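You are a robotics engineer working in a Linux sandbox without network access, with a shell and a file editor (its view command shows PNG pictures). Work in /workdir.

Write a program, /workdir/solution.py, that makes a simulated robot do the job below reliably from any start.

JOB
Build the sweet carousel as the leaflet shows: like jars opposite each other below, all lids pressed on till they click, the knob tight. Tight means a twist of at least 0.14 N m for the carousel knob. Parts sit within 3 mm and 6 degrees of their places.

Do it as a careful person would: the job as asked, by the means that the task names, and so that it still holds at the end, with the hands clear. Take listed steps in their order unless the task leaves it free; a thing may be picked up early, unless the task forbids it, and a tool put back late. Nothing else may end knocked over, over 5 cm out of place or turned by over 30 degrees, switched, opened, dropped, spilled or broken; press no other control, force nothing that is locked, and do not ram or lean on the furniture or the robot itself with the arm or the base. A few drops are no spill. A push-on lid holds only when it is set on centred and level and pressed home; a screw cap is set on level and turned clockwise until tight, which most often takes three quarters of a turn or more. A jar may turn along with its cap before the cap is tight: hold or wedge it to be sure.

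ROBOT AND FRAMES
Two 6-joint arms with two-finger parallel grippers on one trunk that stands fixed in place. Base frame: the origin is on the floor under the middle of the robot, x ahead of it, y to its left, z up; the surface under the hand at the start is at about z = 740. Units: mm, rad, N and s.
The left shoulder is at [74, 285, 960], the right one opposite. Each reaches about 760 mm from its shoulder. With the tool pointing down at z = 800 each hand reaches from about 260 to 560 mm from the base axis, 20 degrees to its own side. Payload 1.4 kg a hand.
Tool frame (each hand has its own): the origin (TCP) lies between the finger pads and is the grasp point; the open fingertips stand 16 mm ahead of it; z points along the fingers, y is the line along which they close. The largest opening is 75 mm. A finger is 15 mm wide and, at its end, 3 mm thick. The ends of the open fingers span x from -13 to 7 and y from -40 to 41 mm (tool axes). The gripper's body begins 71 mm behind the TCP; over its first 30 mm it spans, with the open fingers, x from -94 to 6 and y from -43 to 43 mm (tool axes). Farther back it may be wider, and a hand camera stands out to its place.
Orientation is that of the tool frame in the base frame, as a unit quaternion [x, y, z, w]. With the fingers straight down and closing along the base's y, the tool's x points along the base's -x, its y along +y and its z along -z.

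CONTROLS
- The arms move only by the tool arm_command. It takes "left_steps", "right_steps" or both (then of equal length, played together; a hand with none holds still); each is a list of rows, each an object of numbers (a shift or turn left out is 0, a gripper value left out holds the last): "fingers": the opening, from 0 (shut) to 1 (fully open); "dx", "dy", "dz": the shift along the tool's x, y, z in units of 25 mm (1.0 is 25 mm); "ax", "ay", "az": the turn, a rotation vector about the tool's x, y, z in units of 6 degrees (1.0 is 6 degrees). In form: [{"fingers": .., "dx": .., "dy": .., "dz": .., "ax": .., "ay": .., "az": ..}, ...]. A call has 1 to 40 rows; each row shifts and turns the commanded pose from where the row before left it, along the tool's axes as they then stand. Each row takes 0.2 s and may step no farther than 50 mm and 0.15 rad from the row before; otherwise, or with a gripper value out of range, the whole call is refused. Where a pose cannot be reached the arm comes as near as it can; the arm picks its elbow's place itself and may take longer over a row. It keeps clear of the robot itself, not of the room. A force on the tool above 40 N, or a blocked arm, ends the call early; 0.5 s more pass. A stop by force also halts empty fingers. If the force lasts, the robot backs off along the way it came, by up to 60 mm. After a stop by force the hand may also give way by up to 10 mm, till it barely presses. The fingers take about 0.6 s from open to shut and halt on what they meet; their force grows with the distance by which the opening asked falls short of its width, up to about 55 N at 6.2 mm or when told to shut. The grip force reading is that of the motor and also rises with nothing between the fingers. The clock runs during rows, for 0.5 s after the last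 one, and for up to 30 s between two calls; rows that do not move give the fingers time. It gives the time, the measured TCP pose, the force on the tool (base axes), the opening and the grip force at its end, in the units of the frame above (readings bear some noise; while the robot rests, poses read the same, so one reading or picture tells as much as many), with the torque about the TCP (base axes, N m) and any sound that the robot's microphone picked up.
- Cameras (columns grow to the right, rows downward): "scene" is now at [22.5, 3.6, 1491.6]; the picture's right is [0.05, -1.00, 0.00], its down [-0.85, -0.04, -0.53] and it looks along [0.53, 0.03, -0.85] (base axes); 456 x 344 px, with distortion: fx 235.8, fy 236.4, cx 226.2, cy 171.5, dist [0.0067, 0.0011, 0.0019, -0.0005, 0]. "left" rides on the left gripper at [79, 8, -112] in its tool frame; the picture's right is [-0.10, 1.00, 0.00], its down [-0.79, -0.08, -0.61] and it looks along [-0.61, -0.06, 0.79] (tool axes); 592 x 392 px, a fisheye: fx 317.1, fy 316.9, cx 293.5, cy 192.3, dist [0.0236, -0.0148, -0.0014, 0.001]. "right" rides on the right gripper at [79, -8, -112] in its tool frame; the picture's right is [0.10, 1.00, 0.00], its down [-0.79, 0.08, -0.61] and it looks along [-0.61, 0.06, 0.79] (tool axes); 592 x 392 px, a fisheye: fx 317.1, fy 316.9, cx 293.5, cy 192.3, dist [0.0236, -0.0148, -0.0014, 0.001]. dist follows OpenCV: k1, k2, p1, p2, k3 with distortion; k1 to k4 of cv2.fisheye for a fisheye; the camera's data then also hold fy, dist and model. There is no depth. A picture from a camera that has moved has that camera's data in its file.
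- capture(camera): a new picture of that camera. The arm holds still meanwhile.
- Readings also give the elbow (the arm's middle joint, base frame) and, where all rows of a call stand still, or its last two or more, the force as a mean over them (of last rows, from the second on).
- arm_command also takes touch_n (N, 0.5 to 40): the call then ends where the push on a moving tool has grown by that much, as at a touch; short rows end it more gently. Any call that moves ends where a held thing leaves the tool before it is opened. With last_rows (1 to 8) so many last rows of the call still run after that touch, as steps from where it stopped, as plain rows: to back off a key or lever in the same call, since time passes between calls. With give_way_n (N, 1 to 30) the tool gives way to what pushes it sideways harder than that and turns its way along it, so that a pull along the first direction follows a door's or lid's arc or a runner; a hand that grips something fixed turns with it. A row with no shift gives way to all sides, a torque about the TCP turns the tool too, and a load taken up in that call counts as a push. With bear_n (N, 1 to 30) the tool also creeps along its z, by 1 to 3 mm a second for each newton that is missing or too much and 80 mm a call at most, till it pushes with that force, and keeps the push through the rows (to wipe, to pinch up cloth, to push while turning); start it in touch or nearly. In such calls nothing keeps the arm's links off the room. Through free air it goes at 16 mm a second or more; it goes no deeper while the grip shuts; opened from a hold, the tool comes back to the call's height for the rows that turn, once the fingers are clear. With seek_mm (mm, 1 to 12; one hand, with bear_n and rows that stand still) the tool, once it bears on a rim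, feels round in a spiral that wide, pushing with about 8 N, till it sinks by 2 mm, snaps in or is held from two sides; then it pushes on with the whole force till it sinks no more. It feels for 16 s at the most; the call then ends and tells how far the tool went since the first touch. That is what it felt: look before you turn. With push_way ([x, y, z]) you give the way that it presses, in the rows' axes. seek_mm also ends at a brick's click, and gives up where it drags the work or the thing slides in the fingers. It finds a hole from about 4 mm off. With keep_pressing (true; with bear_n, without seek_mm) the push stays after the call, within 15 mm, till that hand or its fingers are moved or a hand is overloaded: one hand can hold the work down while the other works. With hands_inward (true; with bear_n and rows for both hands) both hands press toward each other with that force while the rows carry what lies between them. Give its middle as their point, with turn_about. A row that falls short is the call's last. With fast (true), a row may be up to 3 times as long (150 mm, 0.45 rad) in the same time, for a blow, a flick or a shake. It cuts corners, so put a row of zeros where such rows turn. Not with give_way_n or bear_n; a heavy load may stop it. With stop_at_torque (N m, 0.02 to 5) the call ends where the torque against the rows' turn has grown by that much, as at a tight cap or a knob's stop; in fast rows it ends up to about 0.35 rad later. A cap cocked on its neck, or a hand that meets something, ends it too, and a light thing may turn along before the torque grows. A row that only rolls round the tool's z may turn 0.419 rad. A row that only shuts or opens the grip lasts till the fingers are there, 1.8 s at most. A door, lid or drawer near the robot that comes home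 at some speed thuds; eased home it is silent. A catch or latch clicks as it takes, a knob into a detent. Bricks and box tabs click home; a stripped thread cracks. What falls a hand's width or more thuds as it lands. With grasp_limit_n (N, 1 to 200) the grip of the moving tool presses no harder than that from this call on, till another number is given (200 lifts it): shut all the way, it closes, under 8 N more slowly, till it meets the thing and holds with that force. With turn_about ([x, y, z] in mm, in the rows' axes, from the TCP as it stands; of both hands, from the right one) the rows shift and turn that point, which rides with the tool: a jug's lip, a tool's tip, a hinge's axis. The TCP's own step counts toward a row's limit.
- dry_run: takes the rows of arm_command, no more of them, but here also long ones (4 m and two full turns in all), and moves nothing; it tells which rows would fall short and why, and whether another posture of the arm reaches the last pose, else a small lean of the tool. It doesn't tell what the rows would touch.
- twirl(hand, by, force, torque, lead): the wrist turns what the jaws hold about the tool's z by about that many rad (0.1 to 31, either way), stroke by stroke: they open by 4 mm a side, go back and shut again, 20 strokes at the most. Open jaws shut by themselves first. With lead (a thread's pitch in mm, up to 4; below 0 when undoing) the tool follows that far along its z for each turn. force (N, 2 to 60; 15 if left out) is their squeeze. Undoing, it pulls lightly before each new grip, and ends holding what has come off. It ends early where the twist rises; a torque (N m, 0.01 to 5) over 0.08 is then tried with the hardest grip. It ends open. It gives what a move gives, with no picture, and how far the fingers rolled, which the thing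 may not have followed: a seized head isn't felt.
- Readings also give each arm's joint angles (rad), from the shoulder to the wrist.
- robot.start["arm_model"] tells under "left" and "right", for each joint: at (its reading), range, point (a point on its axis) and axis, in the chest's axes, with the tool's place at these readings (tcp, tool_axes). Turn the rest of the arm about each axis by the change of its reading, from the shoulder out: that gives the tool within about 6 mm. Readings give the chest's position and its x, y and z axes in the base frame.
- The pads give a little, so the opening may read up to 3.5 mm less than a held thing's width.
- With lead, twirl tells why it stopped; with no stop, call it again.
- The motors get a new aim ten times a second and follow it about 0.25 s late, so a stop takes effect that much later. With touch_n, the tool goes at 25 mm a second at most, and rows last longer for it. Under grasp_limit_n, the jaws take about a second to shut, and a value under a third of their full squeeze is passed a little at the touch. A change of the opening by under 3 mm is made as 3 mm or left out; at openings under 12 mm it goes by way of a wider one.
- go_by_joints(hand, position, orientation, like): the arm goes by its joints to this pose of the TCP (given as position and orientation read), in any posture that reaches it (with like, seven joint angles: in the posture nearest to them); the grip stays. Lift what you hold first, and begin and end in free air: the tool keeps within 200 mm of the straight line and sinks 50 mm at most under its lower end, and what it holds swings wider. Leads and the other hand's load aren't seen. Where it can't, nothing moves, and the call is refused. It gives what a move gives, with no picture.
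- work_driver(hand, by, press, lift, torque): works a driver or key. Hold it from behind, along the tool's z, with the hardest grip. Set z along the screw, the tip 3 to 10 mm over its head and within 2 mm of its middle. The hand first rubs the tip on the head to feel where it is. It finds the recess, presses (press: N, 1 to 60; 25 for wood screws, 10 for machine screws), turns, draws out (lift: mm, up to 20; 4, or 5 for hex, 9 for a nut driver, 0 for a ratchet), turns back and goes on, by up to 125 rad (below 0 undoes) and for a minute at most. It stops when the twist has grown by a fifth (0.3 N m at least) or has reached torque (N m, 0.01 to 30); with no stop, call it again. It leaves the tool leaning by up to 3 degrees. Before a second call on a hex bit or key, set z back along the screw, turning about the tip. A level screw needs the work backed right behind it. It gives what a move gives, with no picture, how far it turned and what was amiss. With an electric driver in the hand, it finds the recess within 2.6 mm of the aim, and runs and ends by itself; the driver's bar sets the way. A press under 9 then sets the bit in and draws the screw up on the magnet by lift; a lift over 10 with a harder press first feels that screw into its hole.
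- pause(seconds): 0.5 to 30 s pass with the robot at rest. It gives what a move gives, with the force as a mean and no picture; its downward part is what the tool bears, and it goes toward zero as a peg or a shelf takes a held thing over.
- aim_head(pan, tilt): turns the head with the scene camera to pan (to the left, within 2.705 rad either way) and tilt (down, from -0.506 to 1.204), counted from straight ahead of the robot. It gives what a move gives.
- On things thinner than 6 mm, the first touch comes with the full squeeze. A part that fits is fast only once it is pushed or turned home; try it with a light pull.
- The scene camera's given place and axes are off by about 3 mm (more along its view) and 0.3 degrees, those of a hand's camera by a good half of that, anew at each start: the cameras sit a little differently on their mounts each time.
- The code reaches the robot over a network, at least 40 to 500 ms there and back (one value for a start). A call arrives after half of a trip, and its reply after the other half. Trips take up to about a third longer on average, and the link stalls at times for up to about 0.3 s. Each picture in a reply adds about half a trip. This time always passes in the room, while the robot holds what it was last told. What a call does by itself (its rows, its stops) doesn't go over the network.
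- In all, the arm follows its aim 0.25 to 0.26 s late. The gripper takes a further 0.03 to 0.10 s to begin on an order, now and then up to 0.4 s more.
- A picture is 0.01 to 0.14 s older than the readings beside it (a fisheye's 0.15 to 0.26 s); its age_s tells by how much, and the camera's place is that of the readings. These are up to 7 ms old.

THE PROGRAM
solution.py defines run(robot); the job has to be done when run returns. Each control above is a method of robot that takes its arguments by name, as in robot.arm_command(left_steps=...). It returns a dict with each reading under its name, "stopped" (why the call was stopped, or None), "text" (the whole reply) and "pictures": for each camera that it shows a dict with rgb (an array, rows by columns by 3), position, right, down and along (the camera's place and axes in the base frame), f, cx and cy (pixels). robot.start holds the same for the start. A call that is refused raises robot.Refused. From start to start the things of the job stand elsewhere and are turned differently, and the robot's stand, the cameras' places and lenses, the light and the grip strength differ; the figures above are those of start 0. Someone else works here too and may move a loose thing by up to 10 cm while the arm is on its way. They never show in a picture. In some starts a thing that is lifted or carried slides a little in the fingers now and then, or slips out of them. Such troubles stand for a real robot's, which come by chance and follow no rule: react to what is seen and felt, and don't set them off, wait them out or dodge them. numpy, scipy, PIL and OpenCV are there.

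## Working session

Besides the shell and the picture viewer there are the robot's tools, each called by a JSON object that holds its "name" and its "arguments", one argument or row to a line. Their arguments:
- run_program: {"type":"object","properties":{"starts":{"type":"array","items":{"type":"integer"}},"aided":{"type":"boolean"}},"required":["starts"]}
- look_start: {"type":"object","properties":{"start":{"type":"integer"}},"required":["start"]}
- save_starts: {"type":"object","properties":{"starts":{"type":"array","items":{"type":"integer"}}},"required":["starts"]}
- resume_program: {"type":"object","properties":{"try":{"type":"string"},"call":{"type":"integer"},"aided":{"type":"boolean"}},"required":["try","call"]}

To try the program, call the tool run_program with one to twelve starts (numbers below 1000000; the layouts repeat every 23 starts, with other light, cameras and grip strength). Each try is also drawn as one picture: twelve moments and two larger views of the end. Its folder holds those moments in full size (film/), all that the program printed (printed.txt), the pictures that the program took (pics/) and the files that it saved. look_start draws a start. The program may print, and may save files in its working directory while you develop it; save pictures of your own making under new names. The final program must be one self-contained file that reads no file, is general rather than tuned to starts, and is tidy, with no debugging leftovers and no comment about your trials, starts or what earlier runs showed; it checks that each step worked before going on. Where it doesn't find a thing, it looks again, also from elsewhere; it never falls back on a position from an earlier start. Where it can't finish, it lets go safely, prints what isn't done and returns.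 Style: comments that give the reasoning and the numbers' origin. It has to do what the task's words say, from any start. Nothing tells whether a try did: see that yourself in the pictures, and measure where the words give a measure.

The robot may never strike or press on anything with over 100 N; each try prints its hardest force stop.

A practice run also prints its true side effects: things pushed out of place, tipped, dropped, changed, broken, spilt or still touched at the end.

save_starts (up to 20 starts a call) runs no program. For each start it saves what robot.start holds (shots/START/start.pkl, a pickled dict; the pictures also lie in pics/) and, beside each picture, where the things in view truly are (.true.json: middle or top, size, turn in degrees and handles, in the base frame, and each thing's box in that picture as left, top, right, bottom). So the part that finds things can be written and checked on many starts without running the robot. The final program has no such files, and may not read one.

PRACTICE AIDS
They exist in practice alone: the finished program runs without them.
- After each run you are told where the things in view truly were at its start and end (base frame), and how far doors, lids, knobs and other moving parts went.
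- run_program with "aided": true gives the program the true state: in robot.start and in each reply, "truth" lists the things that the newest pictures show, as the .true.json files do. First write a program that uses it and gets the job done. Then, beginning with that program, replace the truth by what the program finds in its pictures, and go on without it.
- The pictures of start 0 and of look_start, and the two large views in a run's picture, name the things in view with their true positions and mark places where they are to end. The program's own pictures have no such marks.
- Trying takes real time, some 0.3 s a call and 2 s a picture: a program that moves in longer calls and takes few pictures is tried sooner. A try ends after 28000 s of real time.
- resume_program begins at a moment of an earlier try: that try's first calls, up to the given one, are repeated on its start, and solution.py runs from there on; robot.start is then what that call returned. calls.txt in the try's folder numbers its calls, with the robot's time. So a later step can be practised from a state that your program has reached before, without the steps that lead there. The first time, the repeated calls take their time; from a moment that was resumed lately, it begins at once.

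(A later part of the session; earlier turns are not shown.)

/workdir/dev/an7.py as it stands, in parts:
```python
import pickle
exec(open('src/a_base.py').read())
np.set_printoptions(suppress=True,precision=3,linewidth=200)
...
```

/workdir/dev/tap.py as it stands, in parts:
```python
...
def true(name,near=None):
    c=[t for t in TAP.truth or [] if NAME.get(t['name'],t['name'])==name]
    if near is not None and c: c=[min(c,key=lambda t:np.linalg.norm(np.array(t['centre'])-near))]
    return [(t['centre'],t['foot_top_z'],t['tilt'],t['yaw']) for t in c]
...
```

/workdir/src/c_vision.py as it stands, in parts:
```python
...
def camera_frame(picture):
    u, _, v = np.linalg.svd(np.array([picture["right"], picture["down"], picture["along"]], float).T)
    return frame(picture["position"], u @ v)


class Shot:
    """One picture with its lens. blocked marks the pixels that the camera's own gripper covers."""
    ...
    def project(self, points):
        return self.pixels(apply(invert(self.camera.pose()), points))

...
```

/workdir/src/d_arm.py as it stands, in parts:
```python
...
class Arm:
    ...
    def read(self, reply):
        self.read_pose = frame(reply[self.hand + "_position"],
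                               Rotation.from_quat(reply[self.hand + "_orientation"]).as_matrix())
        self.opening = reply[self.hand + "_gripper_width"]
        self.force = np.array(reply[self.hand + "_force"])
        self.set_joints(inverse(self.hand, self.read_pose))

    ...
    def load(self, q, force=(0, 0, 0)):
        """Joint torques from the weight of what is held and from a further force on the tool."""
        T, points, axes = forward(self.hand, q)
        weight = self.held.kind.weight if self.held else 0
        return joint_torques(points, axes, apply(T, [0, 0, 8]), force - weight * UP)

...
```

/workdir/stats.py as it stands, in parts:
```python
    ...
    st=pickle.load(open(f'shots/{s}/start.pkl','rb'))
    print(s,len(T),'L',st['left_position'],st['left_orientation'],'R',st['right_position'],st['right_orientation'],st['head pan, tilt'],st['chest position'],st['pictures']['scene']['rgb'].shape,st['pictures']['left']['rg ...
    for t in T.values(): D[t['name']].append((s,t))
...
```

```bash
cd /workdir; cat src/e_world.py src/f_plan.py src/g_hands.py
```

```text
# ---------------------------------------------------------------- the table, its parts and the cameras

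ON_TABLE = np.diag([1, 1, 0, 0, 0, 1.0])     # the errors that a part standing on the table can have
# Parts that can't be mistaken come first, so that they rule out look-alikes: a lid for a washer, a label for the knob.
SEARCH_ORDER = ("large tier", "small tier", "foot", "blue lid", "white lid", "grape jar", "lemon jar", "mint jar",
                "washer", "knob", "sleeve")


class World:
    def __init__(self, robot):
        self.robot, self.belief = robot, Belief()
        self.arms = {hand: Arm(robot, self.belief, hand) for hand in SIDE}
        self.head = Node(self.belief, None, camera_frame(robot.start["pictures"]["scene"]), np.zeros(6))
        self.scene = Node(self.belief, self.head, np.eye(4), play(3, 5, .3, .3))
        self.parts = []
        self.backdrop = np.zeros((0, 6))    # blobs for what stands on the table behind the parts
        eye = self.head.pose()
        # The head starts out turned to the work.
        self.middle = eye[:3, 3] + eye[:3, 2] * (TABLE - eye[2, 3]) / eye[2, 2]

    def named(self, name):
        return [part for part in self.parts if part.name == name]

    def add(self, name):
        self.parts.append(Part(self.belief, name, np.eye(4), np.zeros(6)))
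        return self.parts[-1]

    def shoot(self, camera):
        picture = self.robot.capture(camera=camera)["pictures"][camera]
        if camera == "scene":
            self.head.local = camera_frame(picture)
            return Shot(picture, self.scene)
        arm = self.arms[camera]
        # The picture's data give the arm's pose to more digits than the readings do.
        arm.set_joints(inverse(camera, camera_frame(picture) @ invert(arm.mount)))
        shot = Shot(picture, arm.camera)
        finger = np.array([(7, 0, 16), (7, 3, 16), (-9, 0, 16), (7, 23, -55), (7, 23, -70), (7, 0, -70), (-68, 0, -62)])
        shapes = [(1, (finger + [0, arm.opening / 2, 0]) * [1, side, 1]) for side in (1, -1)]
        shapes += [(2, [(7, y, z) for y in (-55, 0, 55) for z in (-60, -130)] + [(-68, y, -60) for y in (-40, 40)])]
        for mark, corners in shapes:
            hull = cv2.convexHull(shot.pixels(apply(invert(arm.camera.local), corners)).astype(np.int32))
            cv2.fillConvexPoly(shot.blocked, hull, mark)
        shot.blocked = cv2.dilate(shot.blocked, np.ones((11, 11), np.uint8))
        return shot

    def visible(self, shot):
        """A function that gives the unhidden outline of a part at a pose."""
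        eye = shot.camera.pose()[:3, 3]
        solids = [(part, part.pose()) for part in self.parts if not part.lost]
        balls = np.vstack([np.vstack(arm.balls(arm.pose(), arm.opening)) + [0, 0, 0, 4]
                           for arm in self.arms.values() if arm.camera is not shot.camera])

        def unhidden(name, T, part=None):
            line = outline(name, apply(invert(T), eye))
            if part and not part.loose():
                # Off the table, a white part may show against the still whiter leaflet.
                line.mix[(line.mix > 0).all(1)] = 0
            # Others are grown by a millimetre, as an edge right beside theirs is spoilt; the part itself is shrunk.
            near = [(other, T if other is part else pose, -1.5 if other is part else 1) for other, pose in solids
                    if np.linalg.norm(np.cross(pose[:3, 3] - eye, unit(T[:3, 3] - eye))) < 330]
            clear = ~hidden(eye, apply(T, line.points), near, balls)
            return Outline(*(column[clear] for column in line))
        return unhidden

    def look(self, camera):
        """Takes a picture and lets every part that shows in it correct the belief."""
        shot = self.shoot(camera)
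        unhidden = self.visible(shot)
        lines = {}
        for part in self.parts:
            part.sighting = None
            if not part.lost and apply(invert(shot.camera.pose()), part.place())[2] > -60:
                lines[part] = unhidden(part.name, part.pose(), part)

        def clearness(part):
            uv, _, length, _ = shot.trace(part.pose(), lines[part])
            return (length * shot.shows(uv) * lines[part].mix.any(1)).sum() / (1 + len(part.kind.pockets))

        # The clearest go first: each match narrows the search for the next.
        for part in sorted((part for part in lines if len(lines[part].points) >= 10), key=clearness, reverse=True):
            self.match(shot, part, lines[part], unhidden)
        self.search(shot)
        return shot

    def match(self, shot, part, line, unhidden):
        held = part.parent is shot.camera.parent
        for extra in (0, 7) if part.loose() else (0,):
            mapping = part.motion_against(shot.camera)
            cov = mapping @ self.belief.cov @ mapping.T + np.diag(play(extra) ** 2)
            spin_known = not part.kind.pockets or cov[5, 5] < (4 * DEG) ** 2
            tried = line if spin_known else Outline(*(column[line.edge < 3] for column in line))
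            part.sighting = seen = fit_outline(shot, part.pose(), tried, cov, held)
            if seen is None:
                return
            # A loose part that has been nudged must match better to be believed.
            if seen.share > (.65 if extra else .45) and seen.surprise < 25:
                self.belief.loosen(part, play(extra))
                self.belief.learn(mapping, seen.information, seen.pull)
                if not spin_known:
                    angle, lead = best_spin(shot, part.pose(), part.name, lambda T: unhidden(part.name, T, part))
                    if lead > 8:
                        part.hang(part.parent, part.pose() @ frame(R=turn(2, angle)), self.turned(angle), play(0, spun=3))
                        self.match(shot, part, unhidden(part.name, part.pose(), part), unhidden)
                return
        part.sighting = seen._replace(share=0)

    @staticmethod
    def turned(angle):
        """What remains of a part's errors when it is turned about its axis by an angle that is known afresh."""
        return np.diag([1, 1, 1, 1, 1, 0]) @ adjoint(frame(R=turn(2, -angle)))

    def seen(self, part):
        return part.sighting is not None and part.sighting.share > 0

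    def table_colour(self, shot, middle):
        """The median colour of the table top around a place; the parts cover too little of it to matter."""
        uv = shot.project(grid(middle, 180, 12))
        uv = uv[shot.shows(uv)]
        return np.median(shot.sample(shot.image, uv), 0) if len(uv) > 30 else None

    def search(self, shot):
        """Looks in this picture for parts that were never found, or that are not where they were."""
        for name in SEARCH_ORDER:
            strays = [part for part in self.named(name)
                      if part.loose() and (part.lost or part.sighting is not None and not self.seen(part))]
            unknown = KINDS[name].count - len(self.named(name))
            if not strays and not unknown:
                continue
            # Someone else moves a thing by 100 mm at the most; a lost one may be anywhere in the arms' reach.
            anywhere = unknown or any(part.lost for part in strays)
            middle = self.middle if anywhere else np.r_[np.mean([part.place()[:2] for part in strays], 0), TABLE]
            places = grid(middle, 750 if anywhere else 125 + max(apart(part.place(), middle) for part in strays), 3)
            reach = np.min([apart(places, shoulder(hand)) for hand in SIDE], 0)
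            colour = self.table_colour(shot, middle)
            if colour is None:
                continue
            for place in self.discover(shot, name, places[(reach < 720) & (reach > 120)], colour, strays):
                nearest = min(strays, key=lambda part: apart(part.place(), place), default=None)
                if nearest and (apart(nearest.place(), place) < 125 or not unknown and nearest.lost):
                    strays.remove(nearest)
                elif unknown:
                    nearest, unknown = self.add(name), unknown - 1
                else:
                    continue
                nearest.reset(None, frame(place), play(6, spun=40 * bool(KINDS[name].pockets)))
                nearest.lost = False
                unhidden = self.visible(shot)
                self.match(shot, nearest, unhidden(name, nearest.pose(), nearest), unhidden)

    def discover(self, shot, name, places, colour, strays):
        """Places at which the picture shows a part of this kind that no known part accounts for, best first."""
        kind, eye = KINDS[name], shot.camera.pose()[:3, 3]
        known = [(part, part.pose(), 1) for part in self.parts if not part.lost and part not in strays]
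        found = []
        for score, place in candidates(shot, name, places, colour):
            patch = place + kind.patch[0] * ray(bearing(eye - place)) + kind.patch[1] * UP
            if hidden(eye, eye + 2 * (patch - eye)[None], known, np.zeros((0, 4)))[0] or any(
                    T[2, 3] < TABLE + 20 and apart(T[:3, 3], place) < part.kind.solids[0][0] + kind.solids[0][0] - 6
                    for part, T, _ in known):
                continue
            # A thing that stands on the table has table around it, unlike a drawing on the leaflet.
            uv = shot.project(place + (kind.solids[0][0] + 16) * ray(np.arange(24) * 15 * DEG))
            around = tinted(shot.sample(shot.image, uv) / colour, (0, 360, 0, .5, 1.6)).mean()
            line = outline(name, eye - place)
            line = Outline(*(column[line.edge < 3] for column in line))
            clear = ~hidden(eye, line.points + place, known, np.zeros((0, 4)))
            seen = fit_outline(shot, frame(place), Outline(*(column[clear] for column in line)), np.diag(play(3, .5) ** 2))
            if seen and seen.share > .6 and around > .4 and score > .3:
                found.append((score + seen.share + around / 2, place + seen.step[:3] * [1, 1, 0]))
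        return [place for _, place in sorted(found, key=lambda entry: -entry[0])]


def grid(middle, radius, step):
    """Places on the table within a circle."""
    steps = np.arange(-radius, radius, step)
    places = np.stack(np.meshgrid(steps + middle[0], steps + middle[1], [TABLE]), -1).reshape(-1, 3)
    return places[apart(places, middle) < radius]


# ---------------------------------------------------------------- planning

CLUTTER_TOP = TABLE + 75        # the tallest loose part, the sleeve
TABLE_BLOB = blob((0, 0, 0), 1e4, TABLE)
# The plate that carries the arms ends at x = 150 and z = 893; the head's mast stands behind its middle.
ROBOT_BLOBS = [blob((150 - 1e4, 0, 0), 1e4, 893), blob((-20, 0, 1200), 50, 400)]


def part_blobs(part, T):
    return [blob(apply(T, [0, 0, (bottom + top) / 2]), radius, (top - bottom) / 2 + radius * np.sin(tilt(T)))
            for radius, bottom, top in part.kind.solids]


def as_blobs(balls):
    return np.c_[balls[:, :3], np.zeros((len(balls), 2)), balls[:, 3]]


def grasp_pose(place, kind, heading, lean):
    """The tool pose that holds a part standing at this place."""
    R = attitude(heading, lean)
    # The fingertips' lowest corner goes to the kind's grip height. The pad above that corner lies ahead of it by
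    # half a fingertip when the tool points down, and evenly about it at 45 degrees.
    corner = place + kind.grip[1] * UP - 7.5 * (1 - lean / (45 * DEG)) * ray(heading)
    return frame(corner - R @ [6.5, 0, 16], R)


class Planner:
    """Answers where an arm has room, for the things as they are believed to stand when it is made."""

    def __init__(self, world, arm):
        self.arm = arm
        other = next(a for a in world.arms.values() if a is not arm)
        entries = [(part, b) for part in world.parts if not part.lost and part.parent is not arm
                   for b in part_blobs(part, part.pose())]
        entries += [("table", TABLE_BLOB)] + [(None, b) for b in (*ROBOT_BLOBS, *world.backdrop)]
        self.owners, self.blobs = [owner for owner, _ in entries], np.array([b for _, b in entries])
        self.other_arm = as_blobs(np.vstack(other.balls(other.pose(), other.opening)))[::2]

    def but(self, spared):
        return self.blobs[[not any(owner is s for s in spared) for owner in self.owners]]

    def room(self, T, opening, gone=(), touched=(), cargo=None):
        """The least gap of the arm with its tool at T. Parts that are gone do not count; those that are touched
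        count for the arm but not for its fingers. cargo is a held part with its pose in the tool."""
        fingers, rest = map(as_blobs, self.arm.balls(T, opening))
        # The upper arm starts on the robot's own plate, so only the hand and forearm are tried.
        least = min(gaps(fingers, self.but((*gone, *touched))).min(), gaps(np.delete(rest, np.s_[-8:-5], 0), self.but(gone)).min())
        if cargo:
            least = min(least, gaps(np.array(part_blobs(cargo[0], T @ cargo[1])), self.but(gone)).min())
        return least

    def strain(self, poses, opening, **spared):
        """A cost for standing at all of these poses: it grows as gaps and joint ranges run out; inf if they do."""
        joints = min(self.arm.room_in_joints(T) for T in poses)
        if joints < .05:
            return np.inf
        room = min(self.room(T, opening, **spared) for T in poses)
        return np.inf if room < 2 else .05 / joints + (8 / min(room, 25)) ** 2

    def best_heading(self, place, poses_at, opening, **spared):
        """The least strain and its heading; the arm likes to work in its own plane."""
        own = bearing(place - shoulder(self.arm.hand))
        best = np.inf, own
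        for off in sorted(np.arange(-100, 101, 12.5) * DEG, key=abs):
            if .6 * off ** 2 < best[0]:
                best = min(best, (.6 * off ** 2 + self.strain(poses_at(own + off), opening, **spared), own + off))
        return best

    def route(self, goal, opening):
        """Tool poses that lead to the goal with the most room, up to 30 mm, by the shortest of a few detours."""
        arm, start = self.arm, self.arm.pose()
        cargo = arm.held and (arm.held, arm.held.local)
        hub = shoulder(arm.hand)

        def room(T):
            if arm.room_in_joints(T) < 0:
                return -99
            others = gaps(as_blobs(np.vstack(arm.balls(T, opening)))[::3], self.other_arm).min() - 20
            return min(self.room(T, opening, cargo=cargo), others)

        def via(T, radius, height):
            out = min(radius, apart(T[:3, 3], hub)) * ray(bearing(T[:3, 3] - hub))
            return frame([*(hub + out)[:2], max(height, T[2, 3])], T[:3, :3])

        def length(stops):
            return sum(np.linalg.norm(a[:3, 3] - b[:3, 3]) for a, b in zip(stops, stops[1:]))

        ways = [[start, goal]]
        for radius, height in itertools.product((900, 420, 340, 270), (0, 900, 960, 1010, 1060)):
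            a, b = via(start, radius, height), via(goal, radius, height)
            ways += [[start, a, goal], [start, b, goal], [start, a, b, goal]]
        # Near either end the path need only be as free as that end is, and gain room as it leaves it.
        ends = [(T[:3, 3], room(T)) for T in (start, goal)]
        best = -np.inf, None
        for stops in sorted(ways, key=length):
            legs = [(a, b) for a, b in zip(stops, stops[1:]) if not np.allclose(a, b)] or [(start, goal)]
            poses = [T for a, b in legs for T in eased(lambda u: swung(arm.hand, a, b, u), a, b, 32)]
            spare = np.inf
            for T in poses[::-1]:
                wanted = min(30, *(gap - 2 + .15 * np.linalg.norm(T[:3, 3] - end) for end, gap in ends))
                spare = min(spare, room(T) - wanted)
                if spare <= best[0]:
                    break
            else:
                best = spare, poses
                if spare >= 0:
                    break
        if best[0] < -22:
            raise Trouble(f"the {arm.hand} arm has no free way")
        return best[1]


# ---------------------------------------------------------------- moving about, taking and letting go

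class Hands:
    """The basic skills. One arm works at a time while the other waits at its own side."""

    def __init__(self, robot):
        self.robot, self.world = robot, World(robot)
        self.arms = list(self.world.arms.values())

    def planner(self, arm):
        return Planner(self.world, arm)

    def rest_pose(self, arm):
        """Folded and swung outward, where the arm hides nothing from the head."""
        side, ahead = -SIDE[arm.hand], bearing(self.world.middle)
        angle = side * (1.15 + max(side * ahead, 0))
        return frame(shoulder(arm.hand) + 240 * ray(angle) + 45 * UP, attitude(angle, 0))

    def park(self, arm):
        if np.linalg.norm(arm.pose()[:3, 3] - self.rest_pose(arm)[:3, 3]) > 40:
            arm.follow(self.planner(arm).route(self.rest_pose(arm), arm.opening))

    def travel(self, arm, goal, opening=None):
        for other in self.arms:
            if other is not arm:
                self.park(other)
        arm.follow(self.planner(arm).route(goal, max(arm.opening, opening or 0)), opening)

    def unfold(self):
        """Before anything is known, each hand draws back above the spindle's height, and only then swings aside."""
        for arm in self.arms:
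            start, rest = arm.pose(), self.rest_pose(arm)
            angle = bearing(start[:3, 3] - shoulder(arm.hand))
            back = frame(shoulder(arm.hand) + 240 * ray(angle) + 45 * UP, start[:3, :3])
            arm.follow([T for a, b in ((start, back), (back, rest))
                        for T in eased(lambda u: swung(arm.hand, a, b, u), a, b, 35)])

    def peek(self, arm, place, distance=300, slope=45 * DEG, aside=0.0):
        """Looks at a place with a hand's camera, from about this far and this steeply; False if the arm can't."""
        planner, own = self.planner(arm), bearing(place - shoulder(arm.hand))
        options = []
        for off, more, further in itertools.product(np.arange(-60, 61, 20) * DEG, np.array([0, -12, 12, -24]) * DEG, (0, 50, 100)):
            # The middle of the free view lies 22 degrees ahead of the tool's z.
            R = attitude(own + aside + off, max(68 * DEG - slope - more, 0))
            eye = place - (distance + further) * (np.cos(slope + more) * ray(own + aside + off) - np.sin(slope + more) * UP)
            options.append((abs(off) + 2 * abs(more) + further / 150, frame(eye - R @ arm.mount[:3, 3], R)))
        for _, T in sorted(options, key=lambda option: option[0]):
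            if T[2, 3] > CLUTTER_TOP + 40 and arm.room_in_joints(T) > .1 and planner.room(T, arm.opening) > 35:
                self.travel(arm, T)
                self.world.look(arm.hand)
                return True
        return False

    # -- taking

    @staticmethod
    def open_width(kind):
        return min(FULL_OPENING, 2 * kind.grip[0] + 22)

    @staticmethod
    def hover_height(kind):
        """How far above its hold the hand waits: fingertips over the part's top, and far enough for an even descent."""
        return max(25, kind.solids[-1][2] - kind.grip[1] + 8)

    def grasp_choice(self, planner, part, place, lean):
        """The least strain of taking a part at a place with this lean, and the heading for it."""
        def poses(heading):
            T = grasp_pose(place, part.kind, heading, lean)
            return [T, shifted(T, self.hover_height(part.kind) * UP)]
        there = apart(place, part.place()) < 1
        return planner.best_heading(place, poses, self.open_width(part.kind), touched=(part, "table"),
                                    gone=() if there else (part,))

    def take(self, arm, part, lean):
        """Picks a part up from the table. False if it turns out to stand elsewhere, so that a new plan is needed."""
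        kind, planner, planned = part.kind, self.planner(arm), part.place()
        strain, heading = self.grasp_choice(planner, part, planned, lean)
        if strain == np.inf:
            return False

        def above(height):
            return shifted(grasp_pose(part.place(), kind, heading, lean), height * UP)

        # The first look is from above all the clutter, since things may have been moved meanwhile.
        rise = max(CLUTTER_TOP + 15 - TABLE - kind.grip[1], self.hover_height(kind) + 20)
        views = [shifted(above(rise), -back * ray(heading)) for back in np.array([1, .6, .3, 0]) * (15 + rise * np.tan(lean))]
        view = next((T for T in views if arm.room_in_joints(T) > .05 and planner.room(T, self.open_width(kind)) > 15), None)
        for T in ([] if view is None else [view]) + [None]:
            self.travel(arm, above(self.hover_height(kind)) if T is None else T, self.open_width(kind))
            self.world.look(arm.hand)
            if apart(part.place(), planned) > 12 or self.planner(arm).room(
                    above(0), self.open_width(kind), touched=(part, "table")) < 1:
                return False
            if not self.world.seen(part) and (T is None or part.sighting is not None):
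                part.lost = True
                return False
        arm.move(above(0))
        self.close_on(arm, part)
        arm.move(shifted(arm.pose(), 45 * UP), step=15)
        return True

    def close_on(self, arm, part):
        arm.grip(0, grasp_limit_n=200 if part.kind.pockets else 35)
        # The pads give by up to 3.5 mm.
        if not -5 < arm.opening - 2 * part.kind.grip[0] < 2.5:
            felt = arm.opening
            arm.grip(self.open_width(part.kind))
            arm.move(shifted(arm.pose(), (self.hover_height(part.kind) + 20) * UP))
            self.world.belief.loosen(part, play(8))
            raise Trouble(f"the fingers closed to {felt:.0f} mm on the {part.name}")
        # The fingers bring the part to their middle and square it to their faces.
        T, tool = part.pose(), arm.pose()
        across = tool[:3, 1] @ T[:3, :3]
        skew = np.cross(across, UP)
        held = T @ nudge(np.r_[0, 0, 0, skew * across[2]])
        held[:3, 3] -= tool[:3, 1] * (tool[:3, 1] @ (apply(held, [0, 0, part.kind.grip[1] + 4]) - tool[:3, 3]))
        kept = np.eye(6)
        kept[:3, :3] -= np.outer(across, across)
        kept[3:, 3:] -= np.outer(skew, skew)
        part.hang(arm, held, kept, play(.3, .3, .5))
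        arm.held, arm.free_bias = part, arm.bias.copy()

    def may_have_slid(self, arm):
        """A held part can shift and swivel between the pads, but only within their plane."""
        part = arm.held
        modes = adjoint(invert(part.local) @ frame([0, 0, 8]))[:, [0, 2, 4]] * [2.5, 2.5, 4 * DEG]
        self.world.belief.cov[part.states, part.states] += modes @ modes.T

    def tool_for(self, arm, place, heading, local=None):
        """The tool pose, at this heading, that stands the held part upright at a place."""
        local = arm.held.local if local is None else local
        R = level(frame(R=attitude(heading, 0)) @ local)[:3, :3] @ local[:3, :3].T
        R = turn(2, heading + np.pi / 2 - bearing(R[:, 1])) @ R
        return frame(place - R @ local[:3, 3], R)

    def let_go(self, arm, host, spread, spare=7):
        """Opens the fingers by spare mm a side; the part then hangs on the host where it was."""
        part = arm.held
        part.hang(host, part.pose(), np.eye(6), spread)
        arm.held, arm.bias = None, arm.free_bias
        arm.grip(2 * part.kind.grip[0] + 2 * spare)
```

```bash
cd /workdir; cat dev/tap.py dev/xp.py; for t in t1 t3 t4 t5 t6 t7; do echo "#### $t"; cat dev/$t.py; done; nproc; free -g
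```

```text
# ======== development harness
import pickle, io, os, time, traceback, sys
np.set_printoptions(suppress=True,precision=1,linewidth=220)
NAME={'carousel foot':'foot','nylon washer':'washer','large carousel tier':'large tier','small carousel tier':'small tier','lemon drop jar':'lemon jar','grape drop jar':'grape jar','mint drop jar':'mint jar','spindle sleeve':'sleeve','large jar lid':'white lid'}
class Tap:
    def __init__(s,r): s.r=r; s.start=r.start; s.Refused=r.Refused; s.LOG=[('start',None,r.start)]; s.n=0; s.truth=r.start.get('truth'); s.t=0; s.f=open('trace.txt','w')
    def say(s,*a): print(f'[{s.n} {s.t:.0f}s]',*a,file=s.f,flush=True)
    def __getattr__(s,name):
        def f(**k):
            r=getattr(s.r,name)(**k); s.n+=1; s.LOG.append((name,k,r)); s.t=r.get('time',s.t)
            if r.get('truth'): s.truth=r['truth']
            for l in r['text'].split('\n'):
                if name!='capture' and l and not l.startswith(('left','right','chest','head','time','stops so far')): s.say('  TEXT',l[:400])
            return r
        return f
class Pk(pickle.Pickler):
    def persistent_id(s,o):
        if isinstance(o,Tap): return 'tap'
        if isinstance(o,type) and globals().get(o.__name__) is o and o.__module__==Tap.__module__: return o.__name__
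        if isinstance(o,Kind): return 'kind:'+[n for n in KINDS if KINDS[n] is o][0]
class Upk(pickle.Unpickler):
    def persistent_load(s,i): return TAP if i=='tap' else KINDS[i[5:]] if i.startswith('kind:') else globals()[i]
def checkpoint(b,tag):
    with open(f'ck_{tag}.pkl','wb') as f: Pk(f).dump((TAP.n,b))
    TAP.say('CHECKPOINT',tag)
def restore(path):
    n,b=Upk(open(path,'rb')).load(); TAP.n=n; return b
_look=World.look
def look(s,camera):
    before={p:p.place() for p in s.parts}
    shot=_look(s,camera); im=cv2.resize(shot.image[...,::-1].astype(np.uint8),None,fx=1.5,fy=1.5,interpolation=cv2.INTER_CUBIC); un=s.visible(shot)
    for p in s.parts:
        if p.sighting is None: continue
        uv=shot.trace(p.pose(),un(p.name,p.pose(),p))[0]
        for u in uv[shot.shows(uv,p.parent is not shot.camera.parent)]: cv2.circle(im,tuple(np.round(((u+.5)*1.5-.5)*16).astype(int).tolist()),10,(255,255,0) if p.sighting.share else (0,0,255),-1,cv2.LINE_AA,4)
    cv2.imwrite(f'o{TAP.n:03d}.jpg',im if camera=='scene' else im[::-1,::-1])
    TAP.say('look',camera,' '.join('%s:%.1f/%d'%(p.name[0]+p.name.split()[-1][0],p.sighting.share,p.sighting.surprise)+('*' if p not in before or np.linalg.norm(p.place()-before[p])>5 else '') for p in s.parts if p.sighting and (p.sighting.share<.7 or p.sighting.surprise>6 or not p.loose() or p not in before or np.linalg.norm(p.place()-before[p])>5)),'n',sum(s.seen(p) for p in s.parts))
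    return shot
World.look=look
def true(name,near=None):
    c=[t for t in TAP.truth or [] if NAME.get(t['name'],t['name'])==name]
    if near is not None and c: c=[min(c,key=lambda t:np.linalg.norm(np.array(t['centre'])-near))]
    return [(t['centre'],t['foot_top_z'],t['tilt'],t['yaw']) for t in c]
def run(robot):
    global TAP
    TAP=Tap(robot)
    try: main(TAP)
    except Exception: traceback.print_exc(file=sys.stdout); traceback.print_exc(file=TAP.f)
    finally: pickle.dump(TAP.LOG,open('log.pkl','wb')); TAP.f.close()
def rep(arm,tag,target=None):
    p=arm.held
    TAP.say(tag,arm.hand,'part',(p.place()-(0 if target is None else target)) if p else arm.pose()[:3,3],'tilt %.1f'%(tilt(p.pose())/DEG if p else 0),'F',arm.force,'e',(arm.command-arm.q-arm.dead_band*arm.sense)*1e3,'bias',arm.bias*1e3,'w',arm.opening)
def sd(p,host):
    M=p.motion_against(host); return np.sqrt(np.diag(M@p.belief.cov@M.T))*[1,1,1,57,57,57]
def grab(H,arm,part,lean):
    for i in range(4):
        if H.take(arm,part,lean): break
        TAP.say('again',part.place(),part.lost)
    rep(arm,'taken')
def hover(H,arm,part,lean,host,off,depths,touched=(),scene=False,h=8):
    w=H.world; tg=lambda: apply(host.pose(),off)
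    pl=H.planner(arm); c,hd=pl.best_heading(tg(),lambda a:[grasp_pose(tg()+d*UP,part.kind,a,lean) for d in depths],2*part.kind.grip[0]+14,touched=touched)
    TAP.say('place cost',c,(hd-bearing(tg()-shoulder(arm.hand)))/DEG)
    H.travel(arm,H.tool_for(arm,tg()+(h+27)*UP,hd)); rep(arm,'above',tg())
    H.may_have_slid(arm); w.look(arm.hand); rep(arm,'looked',tg())
    arm.move(H.tool_for(arm,tg()+h*UP,hd)); w.look(arm.hand)
    if scene: w.look('scene')
    rep(arm,'hover',tg()); TAP.say('sd',sd(part,host),true(part.name,part.place()),part.place(),host.place())
    return tg,hd
def thread(H,arm,part,lean,seat,deep):
    w=H.world; foot=w.named('foot')[0]
    grab(H,arm,part,lean)
    tg,hd=hover(H,arm,part,lean,foot,[0,0,221],(35,-30),scene=True)
    arm.move(H.tool_for(arm,tg()+25*UP,hd)); arm.move(H.tool_for(arm,tg()-7*UP,hd),free=False); rep(arm,'in7',tg()); w.look(arm.hand); rep(arm,'in7',tg())
    arm.move(H.tool_for(arm,tg()-20*UP,hd),free=False); rep(arm,'in20',tg())
    arm.move(H.tool_for(arm,tg()-40*UP,hd),free=False); rep(arm,'in40',tg())
    arm.move(H.tool_for(arm,tg()-deep*UP,hd),free=False); rep(arm,'deep',tg()); w.look(arm.hand); TAP.say(true(part.name),true('foot'))
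    w.belief.loosen(foot,play(2)); spin=bearing((invert(foot.pose())@part.pose())[:3,0])
    H.let_go(arm,foot,play(1)); part.reset(foot,frame([0,0,seat],turn(2,spin)),play(.3,3,1,20*bool(part.kind.pockets))); part.fitted=True
    rep(arm,'released'); T=arm.pose(); arm.move(shifted(T,-70*ray(hd)+25*UP),step=25)
    H.peek(arm,foot.place()+seat*UP,230,35*DEG); TAP.say('seat',part.local[:3,3],sd(part,foot),true(part.name),true('foot'))
#### t1
def main(robot):
    H=Hands(robot); w=H.world; H.unfold(); w.look('scene'); print(len(w.parts),os.path.exists('/workdir/runs/005_start0/log.pkl'))
    foot=w.named('foot')[0]
    for arm in H.arms:
        own=np.mean([p.place() for p in w.parts if apart(p.place(),shoulder(arm.hand))<520],0)
        H.peek(arm,own,330,60*DEG,.3); H.peek(arm,own,280,40*DEG,-.3); H.peek(arm,foot.place()+60*UP,330,35*DEG)
        TAP.say(arm.hand,arm.errors[:3],arm.errors[3:22]*1e3)
    E=np.array([min((p.place()[:2]-t['centre'][:2] for p in w.named(NAME[t['name']])),key=np.linalg.norm,default=(99,99)) for t in robot.start['truth']])
    print(len(w.parts),np.median(E,0),np.abs(E-np.median(E,0)).max(1))
    checkpoint(H,'survey')
#### t3
def pockets(t): return [apply(t.pose(),[*p,0]) for p in t.kind.pockets]
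def nearest_pocket(t,arm): return min(range(len(t.kind.pockets)),key=lambda i:apart(pockets(t)[i],shoulder(arm.hand)))
def main(robot):
    H=restore('/workdir/runs/010_start0/ck_tier.pkl'); w=H.world; L,R=H.arms
    tier=w.named('large tier')[0]; foot=w.named('foot')[0]
    jar=min(w.named('lemon jar'),key=lambda p:apart(p.place(),shoulder('left')))
    i=nearest_pocket(tier,L); off=np.r_[tier.kind.pockets[i],10]
    TAP.say('phi',wrap(bearing(pockets(tier)[i]-foot.place())-bearing(shoulder('left')-foot.place()))/DEG)
    grab(H,L,jar,35*DEG)
    tg,hd=hover(H,L,jar,35*DEG,tier,off,(35,-6),scene=False)
    L.move(H.tool_for(L,tg()-4*UP,hd),free=False); rep(L,'in4',tg())
    L.move(H.tool_for(L,tg()-9*UP,hd),free=False); rep(L,'in9',tg())
    base=L.command.copy(); L.send([base+L.bearing_down(3)]*2); rep(L,'push3',tg()); w.look('left'); rep(L,'push3',tg()); TAP.say(true('lemon jar',jar.place()),true('large tier'))
    L.send([base]*2); rep(L,'push0',tg())
    checkpoint(H,'jar_held')
    # carry it round toward the right arm
    c=foot.place(); a0=bearing(tg()-c); a1=a0+wrap(bearing(shoulder('right')-c)-a0); z=jar.place()[2]; TAP.say('turn by',(a1-a0)/DEG)
    def at(a): return np.r_[(c+64*ray(a))[:2],z]
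    pl=H.planner(L); cost,hd1=pl.best_heading(at(a1),lambda a:[grasp_pose(at(a1),jar.kind,a,35*DEG)],70,touched=(tier,)); TAP.say('cost',cost,(hd1-hd)/DEG)
    path=lambda u:H.tool_for(L,at(a0+u*(a1-a0)),hd+u*(hd1-hd))
    for u0,u1 in ((0,.5),(.5,1)):
        L.follow(eased(lambda u:path(u0+u*(u1-u0)),path(u0),path(u1),8),free=False); rep(L,'turned',at(a0+u1*(a1-a0)))
    done=wrap(bearing(jar.place()-c)-a0)
    tier.hang(foot,tier.pose()@frame(R=turn(2,done)),w.turned(done),play(0,spun=3))
    H.let_go(L,tier,play(1,1,1)); jar.fitted=True; rep(L,'released')
    L.move(shifted(L.pose(),-30*ray(hd1)+50*UP),step=20); w.belief.loosen(foot,play(1)); w.look('left')
    TAP.say('jar local',jar.local[:3,3],off,sd(jar,tier),true('lemon jar',jar.place()),true('large tier'),true('foot'))
    checkpoint(H,'jar')
    lid=min(w.named('white lid'),key=lambda p:apart(p.place(),np.array([397,-143,0])))
    grab(H,R,lid,35*DEG)
    tg,hd=hover(H,R,lid,35*DEG,jar,[0,0,69],(35,-10))
    for d in (3,8,13):
        R.move(H.tool_for(R,tg()-d*UP,hd),free=False); rep(R,'in%d'%d,tg())
    w.look('right'); rep(R,'in',tg()); TAP.say(true('white lid',lid.place()),true('lemon jar',jar.place()))
    checkpoint(H,'lid_held')
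    base=R.command.copy(); unit_push=R.bearing_down(1)
    for f in range(3,28,3):
        r=R.send([base+(f-1.5)*unit_push]+[base+f*unit_push]*3); rep(R,'push%d'%f,tg()); TAP.say('   M',r['right_moment'],'dq',(R.command-R.q)*1e3)
        if 'click' in r['text']: break
    w.look('right'); TAP.say(true('white lid',lid.place()),true('lemon jar',jar.place()),true('large tier'),true('foot'))
    R.send([base+u*f*unit_push for u in (.75,.5,.25,0,0)]); rep(R,'eased',tg())
    H.let_go(R,jar,play(1,2,1)); lid.fitted=True
    R.move(shifted(R.pose(),-30*ray(hd)+35*UP),step=20); w.belief.loosen(tier,play(0,spun=2)); w.look('right')
    TAP.say('lid local',lid.local[:3,3],sd(lid,jar),true('white lid',lid.place()),true('lemon jar',jar.place()),true('large tier'),true('foot'))
    checkpoint(H,'lid')
#### t4
def main(robot):
    H=restore('/workdir/runs/011_start0/ck_lid_held.pkl'); w=H.world; L,R=H.arms
    tier=w.named('large tier')[0]; foot=w.named('foot')[0]; lid=R.held; jar=[p for p in w.named('lemon jar') if p.fitted][0]
    hd=bearing(R.pose()[:3,2])
    w.belief.loosen(tier,play(.5,.5,3,2))
    H.let_go(R,jar,play(1,1,2)); lid.fitted=True
    R.move(shifted(R.pose(),-30*ray(hd)+35*UP),step=20); w.look('right')
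    TAP.say('lid local',lid.local[:3,3],sd(lid,jar),true('white lid',lid.place()),true('lemon jar',jar.place()),true('large tier'))
    top=lambda:apply(lid.pose(),[0,0,15]); lean=20*DEG; hd=bearing(top()-shoulder('left')); Rm=attitude(hd,lean)
    at=lambda h:frame(top()+h*UP-Rm@[6.5,0,16],Rm)
    H.travel(L,at(35),14); w.look('left'); L.move(at(-1),free=False); w.look('left'); rep(L,'touch'); TAP.say(top(),L.pose()[:3,3]-at(0)[:3,3])
    checkpoint(H,'touch')
    base=L.command.copy(); unit_push=L.bearing_down(1); T0=L.pose()
    try:
      for f in (6,12,15,18,21,24,27,30,33):
        r=L.send([base+(f-1.5)*unit_push]+[base+f*unit_push]*3); TAP.say(f,'moved',L.pose()[:3,3]-T0[:3,3],'F',r['left_mean force'],'M',r['left_moment'],'dq',(L.command-L.q)*1e3,'pos err',np.linalg.norm(L.aim[:3,3]-L.read_pose[:3,3]))
        if 'click' in r['text']: break
      L.send([base+u*f*unit_push for u in (.75,.5,.25,0,0)])
    except Trouble as e: TAP.say(e)
    L.move(at(35)); w.belief.loosen(tier,play(0,spun=2));w.belief.loosen(lid,play(.5,3,2)); w.look('left')
    TAP.say('lid local',lid.local[:3,3],sd(lid,jar),true('white lid',lid.place()),true('lemon jar',jar.place()),true('large tier'),true('foot'))
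#### t5
def thread2(H,arm,part,lean,seat,deep,scene=True):
    w=H.world; foot=w.named('foot')[0]
    grab(H,arm,part,lean)
    tg,hd=hover(H,arm,part,lean,foot,[0,0,221],(35,-30),scene=scene,touched=(foot,))
    arm.move(H.tool_for(arm,tg()+25*UP,hd)); arm.move(H.tool_for(arm,tg()-7*UP,hd),free=False); rep(arm,'in7',tg())
    for k in range(3):
        arm.follow([H.tool_for(arm,tg()-(8+13*u)*UP+(1.5+k)*np.sin(np.pi*u)*ray(4*np.pi*u),hd) for u in np.arange(1,13)/12],free=False); rep(arm,'in21',tg())
        if (arm.held.place()-tg())[2]<-17: break
    arm.move(H.tool_for(arm,tg()-deep*UP,hd),free=False); rep(arm,'deep',tg()); w.look(arm.hand); TAP.say(true(part.name),true('foot'))
    w.belief.loosen(foot,play(1)); spin=bearing((invert(foot.pose())@part.pose())[:3,0])
    H.let_go(arm,foot,play(1)); part.reset(foot,frame([0,0,seat],turn(2,spin)),play(.5,2,1,5*bool(part.kind.pockets))); part.fitted=True
    rep(arm,'released'); T=arm.pose(); arm.move(shifted(T,-70*ray(hd)+25*UP),step=25); w.look(arm.hand)
    TAP.say('seat',part.local[:3,3],sd(part,foot),true(part.name),true('foot'))
def twist(arm,at):
    T,P,ax=forward(arm.hand,arm.q); tau=STIFFNESS*(arm.command-arm.q-arm.dead_band*arm.sense-arm.bias)
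    W=np.linalg.solve(np.hstack([np.cross(ax,(at-P)/1000),ax]),tau); return W[:3],W[3:]*1000
def main(robot):
    H=restore('/workdir/runs/010_start0/ck_tier.pkl'); w=H.world; L,R=H.arms; foot=w.named('foot')[0]
    thread2(H,L,w.named('sleeve')[0],45*DEG,73,145); checkpoint(H,'sleeve')
    thread2(H,L,w.named('small tier')[0],42*DEG,148,70); checkpoint(H,'small')
    knob=w.named('knob')[0]; grab(H,L,knob,42*DEG)
    tg,hd=hover(H,L,knob,42*DEG,foot,[0,0,221],(35,-10),scene=False,touched=(foot,))
    checkpoint(H,'knob_hover')
    L.move(H.tool_for(L,tg()+25*UP,hd))
    for d in (3,8,13):
        L.move(H.tool_for(L,tg()-d*UP,hd),free=False); rep(L,'in%d'%d,tg())
        if (knob.place()-tg())[2]>-d+3: break
    w.look('left'); rep(L,'in',tg()); TAP.say([t for t in TAP.truth if 'knob' in t['name']])
    checkpoint(H,'knob_on')
#### t6
def main(robot):
    H=restore('/workdir/runs/013_start0/ck_knob_on.pkl'); w=H.world; L,R=H.arms; foot=w.named('foot')[0]; knob=L.held; st=w.named('small tier')[0]
    own=bearing(foot.place()-shoulder('left')); hd=bearing(L.pose()[:3,2]); local=knob.local.copy(); top=apply(foot.pose(),[0,0,221])
    def pose(a,d): return H.tool_for(L,top-d*UP,a,local)
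    L.follow(eased(lambda u:pose(hd-u*35*DEG,7),pose(hd,0),pose(hd-35*DEG,0),30),free=False)
    H.let_go(L,foot,play(.5,1,1),6); knob.fitted=True
    for lean in range(20,80,10):
        TAP.say(lean,[int(a) for a in np.arange(-90,91,5) if L.room_in_joints(grasp_pose(knob.place(),knob.kind,own+a*DEG,lean*DEG))>.1][::200],max([-1]+[int(a) for a in np.arange(-90,91,5) if L.room_in_joints(grasp_pose(knob.place(),knob.kind,own+a*DEG,lean*DEG))>.1]))
    lean=55*DEG; span=42*DEG; total=35; place=knob.place()
    pose=lambda a,d=0:grasp_pose(place-d*UP,knob.kind,own+a,lean)
    L.move(pose(-35*DEG)); a1=-35*DEG
    for k in range(16):
        L.follow(eased(lambda u:pose(a1+u*(span-a1)),pose(a1),pose(span),50))
        if k%2==0: w.belief.loosen(knob,play(.3,2,1)); w.look('left'); place=knob.place(); TAP.say('knob',knob.local[:3,3],'st spin',bearing(st.pose()[:3,0])/DEG,true('foot'))
        L.grip(0,grasp_limit_n=15); a1=-span
        r=L.follow(eased(lambda u:pose(span-2*u*span,2*u),pose(span),pose(a1),40),free=False,rest=2); total+=84
        TAP.say(k,'turned',total,'off',L.pose()[:3,3]-pose(a1)[:3,3],'lag %.1f'%(wrap(bearing(L.pose()[:3,1])-np.pi/2-a1-own)/DEG),'read',r['left_mean force'],np.array(r['left_moment'])*100,'w',L.opening,r['left_gripper_force'],'q3 %.2f'%L.q[2])
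        if r['left_moment'][2]>.22: break
        L.grip(27+12)
    L.grip(27+14); L.move(shifted(L.pose(),-50*ray(own+a1)+25*UP)); w.belief.loosen(knob,play(.3,2,1)); w.look('left'); TAP.say('knob',knob.local[:3,3],true('small tier'),true('foot'))
    checkpoint(H,'tight')
#### t7
def main(robot):
    H=restore('/workdir/runs/017_start0/ck_tight.pkl'); w=H.world; L,R=H.arms; foot=w.named('foot')[0]; knob=w.named('knob')[0]; st=w.named('small tier')[0]
    L.bias[:]=L.bias*0
    own=bearing(foot.place()-shoulder('left')); lean=58*DEG; span=30*DEG; place=knob.place()
    pose=lambda a,d=0:grasp_pose(place-d*UP,knob.kind,own+a,lean)
    L.move(pose(-42*DEG)); a1=-42*DEG
    for k,g in enumerate((25,35,45,200)):
        L.follow([pose(a1+u*(span-a1)) for u in np.arange(1,11)/10],27+12,rest=0)
        w.belief.loosen(knob,play(0,1)); w.look('left'); TAP.say('knob',knob.local[:3,3],true('sleeve'),true('large tier'))
        for j,(a0,a1) in enumerate(((span,24*DEG),(24*DEG,15*DEG),(15*DEG,0),(0,-span))):
            r=L.follow([pose(a0+u*(a1-a0),1) for u in np.arange(1,5)/4],0 if j==0 else None,free=False,rest=2,grasp_limit_n=g)
            TAP.say(g,'off',L.pose()[:3,3]-pose(a1)[:3,3],'lag %.1f'%(wrap(bearing(L.pose()[:3,1])-np.pi/2-a1-own)/DEG),'read',r['left_force'],np.array(r['left_moment'])*100,'w',L.opening,r['left_gripper_force'],'dq',(L.command-L.q)*1e3)
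    L.grip(27+14); L.move(shifted(L.pose(),-50*ray(own+a1)+25*UP)); w.belief.loosen(knob,play(0,2)); w.look('left'); TAP.say('knob',knob.local[:3,3],true('small tier'),true('large tier'))
2
               total        used        free      shared  buff/cache   available
Mem:               3           0           3           0           0           3
Swap:              0           0           0
```

View /workdir/start0/pics/000_scene.png

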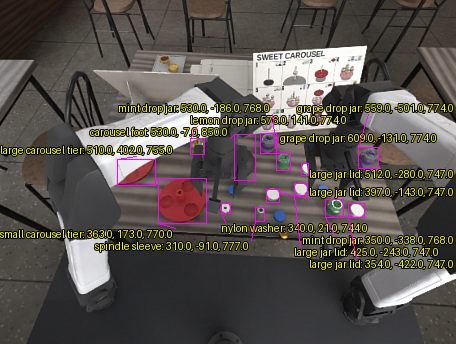

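```bash
cd /workdir; ls shots/0 shots/0/pics; python - <<'E'
import json,glob,numpy as np
print(open(glob.glob('shots/0/pics/*scene*.true.json')[0]).read()[:900])
for s in range(23):
    T={}
    for f in glob.glob(f'shots/{s}/pics/*.true.json'):
        d=json.load(open(f)); d=d if isinstance(d,list) else d.get('things',d)
        for t in d: T[(t['name'],tuple(t['centre']))]=t
    L=np.array([60,300]);R=np.array([60,-300])
    row=[]
    for (n,c),t in sorted(T.items()):
        c=np.array(c[:2]); row.append('%s:%d/%d'%(''.join(w[0] for w in n.split()),np.linalg.norm(c-L)/10,np.linalg.norm(c-R)/10))
    print(s,' '.join(row))
E
```

```text
shots/0:
pics
start.pkl

shots/0/pics:
000_left.json
000_left.png
000_left.true.json
000_right.json
000_right.png
000_right.true.json
000_scene.json
000_scene.png
000_scene.true.json
{"time_s": 0.0, "things": [{"name": "carousel foot", "centre": [530.0, -7.0, 850.0], "size": [150.0, 150.0, 221.0], "yaw": -87.0, "tilt": 0, "foot_top_z": [740.0, 961.0], "box": [234, 134, 255, 180]}, {"name": "nylon washer", "centre": [340.0, 21.0, 744.0], "size": [32.0, 30.0, 8.0], "yaw": 62.0, "tilt": 0, "foot_top_z": [740.0, 748.0], "box": [221, 203, 230, 213]}, {"name": "large carousel tier", "centre": [510.0, 402.0, 755.0], "size": [196.0, 196.0, 30.0], "yaw": -21.0, "tilt": 0, "foot_top_z": [740.0, 770.0], "box": [117, 159, 155, 185]}, {"name": "lemon drop jar", "centre": [576.0, 141.0, 774.0], "size": [54.0, 54.0, 69.0], "yaw": -69.0, "tilt": 0, "foot_top_z": [740.0, 809.0], "box": [190, 138, 204, 154]}, {"name": "grape drop jar", "centre": [609.0, -131.0, 774.0], "size": [54.0, 54.0, 69.0], "yaw": -95.0, "tilt": 0, "foot_top_z": [740.0, 809.0], "box": [260, 133, 276, 153]}, {"na
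0 cf:56/55 gdj:94/53 gdj:69/57 lct:46/83 ljl:77/31 ljl:55/37 ljl:65/36 ljl:73/45 ldj:82/45 ldj:53/67 mdj:70/29 mdj:67/48 mdj:86/53 nw:39/42 sct:32/56 ss:46/32
1 cf:49/50 gdj:84/45 gdj:69/45 lct:35/78 ljl:61/16 ljl:35/38 ljl:56/24 ljl:72/32 ldj:58/44 ldj:75/41 mdj:82/32 mdj:51/35 mdj:63/33 nw:47/30 sct:23/51 ss:38/63
2 cf:39/52 gdj:58/42 gdj:77/41 lct:35/80 ljl:56/20 ljl:29/44 ljl:60/27 ljl:72/44 ldj:43/38 ldj:56/51 mdj:70/24 mdj:52/33 mdj:65/36 nw:46/68 sct:21/60 ss:37/65
3 cf:49/59 gdj:78/42 gdj:69/55 lct:41/88 ljl:50/29 ljl:67/30 ljl:36/53 ljl:55/38 ldj:61/47 ldj:76/54 mdj:62/35 mdj:70/44 mdj:59/54 nw:37/39 sct:34/67 ss:65/72
4 cf:50/54 gdj:77/47 gdj:62/65 lct:35/81 ljl:48/23 ljl:57/22 ljl:64/21 ljl:83/45 ldj:55/34 ldj:58/44 mdj:81/38 mdj:64/41 mdj:65/50 nw:30/46 sct:28/59 ss:44/64
5 cf:54/67 gdj:82/58 gdj:73/61 lct:50/95 ljl:38/42 ljl:45/36 ljl:43/48 ljl:56/40 ldj:75/44 ldj:72/81 mdj:65/34 mdj:68/47 mdj:59/58 nw:48/74 sct:35/71 ss:66/59
6 cf:58/67 gdj:72/60 gdj:88/60 lct:49/91 ljl:69/34 ljl:41/54 ljl:56/50 ljl:86/50 ldj:64/60 ldj:80/59 mdj:64/49 mdj:70/49 mdj:77/49 nw:57/84 sct:35/67 ss:48/51
7 cf:46/63 gdj:55/45 gdj:72/47 lct:40/87 ljl:50/22 ljl:46/36 ljl:79/47 ljl:55/56 ldj:47/50 ldj:68/52 mdj:42/30 mdj:59/34 mdj:49/77 nw:28/49 sct:25/64 ss:36/51
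8 cf:48/58 gdj:81/47 gdj:67/52 lct:42/84 ljl:37/31 ljl:46/25 ljl:25/46 ljl:69/38 ldj:71/47 ldj:58/54 mdj:47/36 mdj:62/40 mdj:52/46 nw:41/44 sct:26/62 ss:41/65
9 cf:51/66 gdj:77/43 gdj:66/58 lct:43/92 ljl:65/25 ljl:48/38 ljl:60/32 ljl:67/33 ldj:61/50 ldj:61/61 mdj:33/52 mdj:45/48 mdj:72/48 nw:48/81 sct:36/74 ss:37/41
10 cf:48/53 gdj:80/38 gdj:54/45 lct:37/78 ljl:31/36 ljl:56/20 ljl:47/28 ljl:69/31 ldj:70/43 ldj:62/54 mdj:59/39 mdj:85/51 mdj:65/71 nw:32/47 sct:27/58 ss:39/37
11 cf:38/84 gdj:43/74 gdj:62/72 lct:45/105 ljl:25/73 ljl:35/61 ljl:42/57 ljl:53/74 ldj:55/90 ldj:59/85 mdj:51/96 mdj:51/82 mdj:68/88 nw:29/61 sct:24/82 ss:48/86
12 cf:50/67 gdj:55/55 gdj:71/56 lct:50/91 ljl:48/42 ljl:36/57 ljl:45/50 ljl:78/55 ldj:60/33 ldj:61/64 mdj:36/38 mdj:64/46 mdj:71/46 nw:62/54 sct:29/67 ss:64/78
13 cf:44/66 gdj:48/31 gdj:64/39 lct:48/95 ljl:50/40 ljl:53/49 ljl:60/47 ljl:64/55 ldj:52/61 ldj:81/55 mdj:40/49 mdj:47/53 mdj:68/47 nw:36/54 sct:27/71 ss:30/58
14 cf:53/51 gdj:80/49 gdj:76/56 lct:46/83 ljl:53/26 ljl:42/41 ljl:58/33 ljl:88/47 ldj:91/56 ldj:69/58 mdj:83/35 mdj:64/45 mdj:71/45 nw:71/37 sct:36/58 ss:60/66
15 cf:56/69 gdj:60/55 gdj:73/57 lct:48/94 ljl:31/52 ljl:44/60 ljl:55/47 ljl:64/65 ldj:53/78 ldj:70/62 mdj:55/38 mdj:43/48 mdj:80/51 nw:47/38 sct:35/70 ss:49/82
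16 cf:47/66 gdj:71/54 gdj:67/59 lct:51/94 ljl:67/35 ljl:47/45 ljl:57/42 ljl:54/56 ldj:52/30 ldj:46/81 mdj:32/47 mdj:73/45 mdj:64/79 nw:37/86 sct:30/73 ss:27/55
17 cf:50/64 gdj:75/55 gdj:64/60 lct:42/90 ljl:38/55 ljl:66/37 ljl:48/48 ljl:47/79 ldj:44/42 ldj:67/54 mdj:59/43 mdj:55/53 mdj:82/52 nw:38/49 sct:32/70 ss:54/82
18 cf:59/58 gdj:79/48 gdj:96/57 lct:50/81 ljl:59/29 ljl:50/39 ljl:75/36 ljl:81/60 ldj:65/50 ldj:86/59 mdj:54/34 mdj:87/44 mdj:70/46 nw:47/46 sct:38/59 ss:57/69
19 cf:47/66 gdj:65/59 gdj:80/54 lct:49/96 ljl:58/25 ljl:42/45 ljl:67/35 ljl:61/37 ldj:60/65 ldj:72/57 mdj:49/31 mdj:47/53 mdj:60/49 nw:53/86 sct:32/73 ss:58/75
20 cf:50/60 gdj:53/48 gdj:72/60 lct:51/88 ljl:50/36 ljl:63/40 ljl:82/46 ljl:67/49 ldj:75/55 ldj:65/62 mdj:36/53 mdj:73/38 mdj:79/50 nw:41/49 sct:36/67 ss:55/74
21 cf:49/58 gdj:72/24 gdj:82/47 lct:43/78 ljl:34/35 ljl:65/27 ljl:58/31 ljl:72/37 ldj:61/41 ldj:63/53 mdj:42/27 mdj:53/48 mdj:69/50 nw:42/67 sct:28/54 ss:21/67
22 cf:41/62 gdj:43/51 gdj:68/49 lct:46/97 ljl:21/55 ljl:61/24 ljl:45/40 ljl:57/39 ldj:51/56 ldj:62/53 mdj:39/35 mdj:50/46 mdj:80/53 nw:29/55 sct:35/76 ss:29/61
```

```bash
cd /workdir; python - <<'E'
import pickle,cv2,numpy as np,json,glob
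s=pickle.load(open('shots/0/start.pkl','rb')); print([k for k in s if k not in('pictures',)]); print(s['head pan, tilt'])
# top-down rectified views of the scene pictures
exec(open('src/a_base.py').read()); exec(open('src/b_parts.py').read()); exec(open('src/c_vision.py').read())
ims=[]
class C:
    def __init__(s,T): s.T=T
    def pose(s): return s.T
for k in (0,2,5,6,11,12,14,15,18):
    s=pickle.load(open(f'shots/{k}/start.pkl','rb')); p=s['pictures']['scene']; sh=Shot(p,C(camera_frame(p)))
    X,Y=np.meshgrid(np.arange(1050,100,-3.),np.arange(950,-750,-3.),indexing='ij')
    uv=sh.project(np.stack([X,Y,0*X+740],-1)).astype(np.float32)
    im=cv2.remap(p['rgb'],uv[...,0],uv[...,1],cv2.INTER_LINEAR)[...,::-1].copy()
    for f in glob.glob(f'shots/{k}/pics/*.true.json'):
        for t in json.load(open(f))['things']:
            cv2.circle(im,(int((950-t['centre'][1])/3),int((1050-t['centre'][0])/3)),int(t['size'][0]/6),(0,255,0),1)
    for y in (300,-300): cv2.circle(im,(int((950-y)/3),int((1050-60)/3)),200,(255,255,0),1)
    cv2.putText(im,str(k),(5,20),0,.7,(0,255,255),2); ims.append(im)
cv2.imwrite('v/a.png',np.vstack([np.hstack(ims[i:i+3]) for i in (0,3,6)]))
E
```

```text
['stopped', 'text', 'time', 'left_position', 'left_orientation', 'left_force', 'left_moment', 'left_gripper_width', 'left_gripper_force', 'left_joint angles', 'left_elbow', 'right_position', 'right_orientation', 'right_force', 'right_moment', 'right_gripper_width', 'right_gripper_force', 'right_joint angles', 'right_elbow', 'chest position', 'chest axes', 'head pan, tilt', 'arm_model']
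[0.051, 1.016]
```

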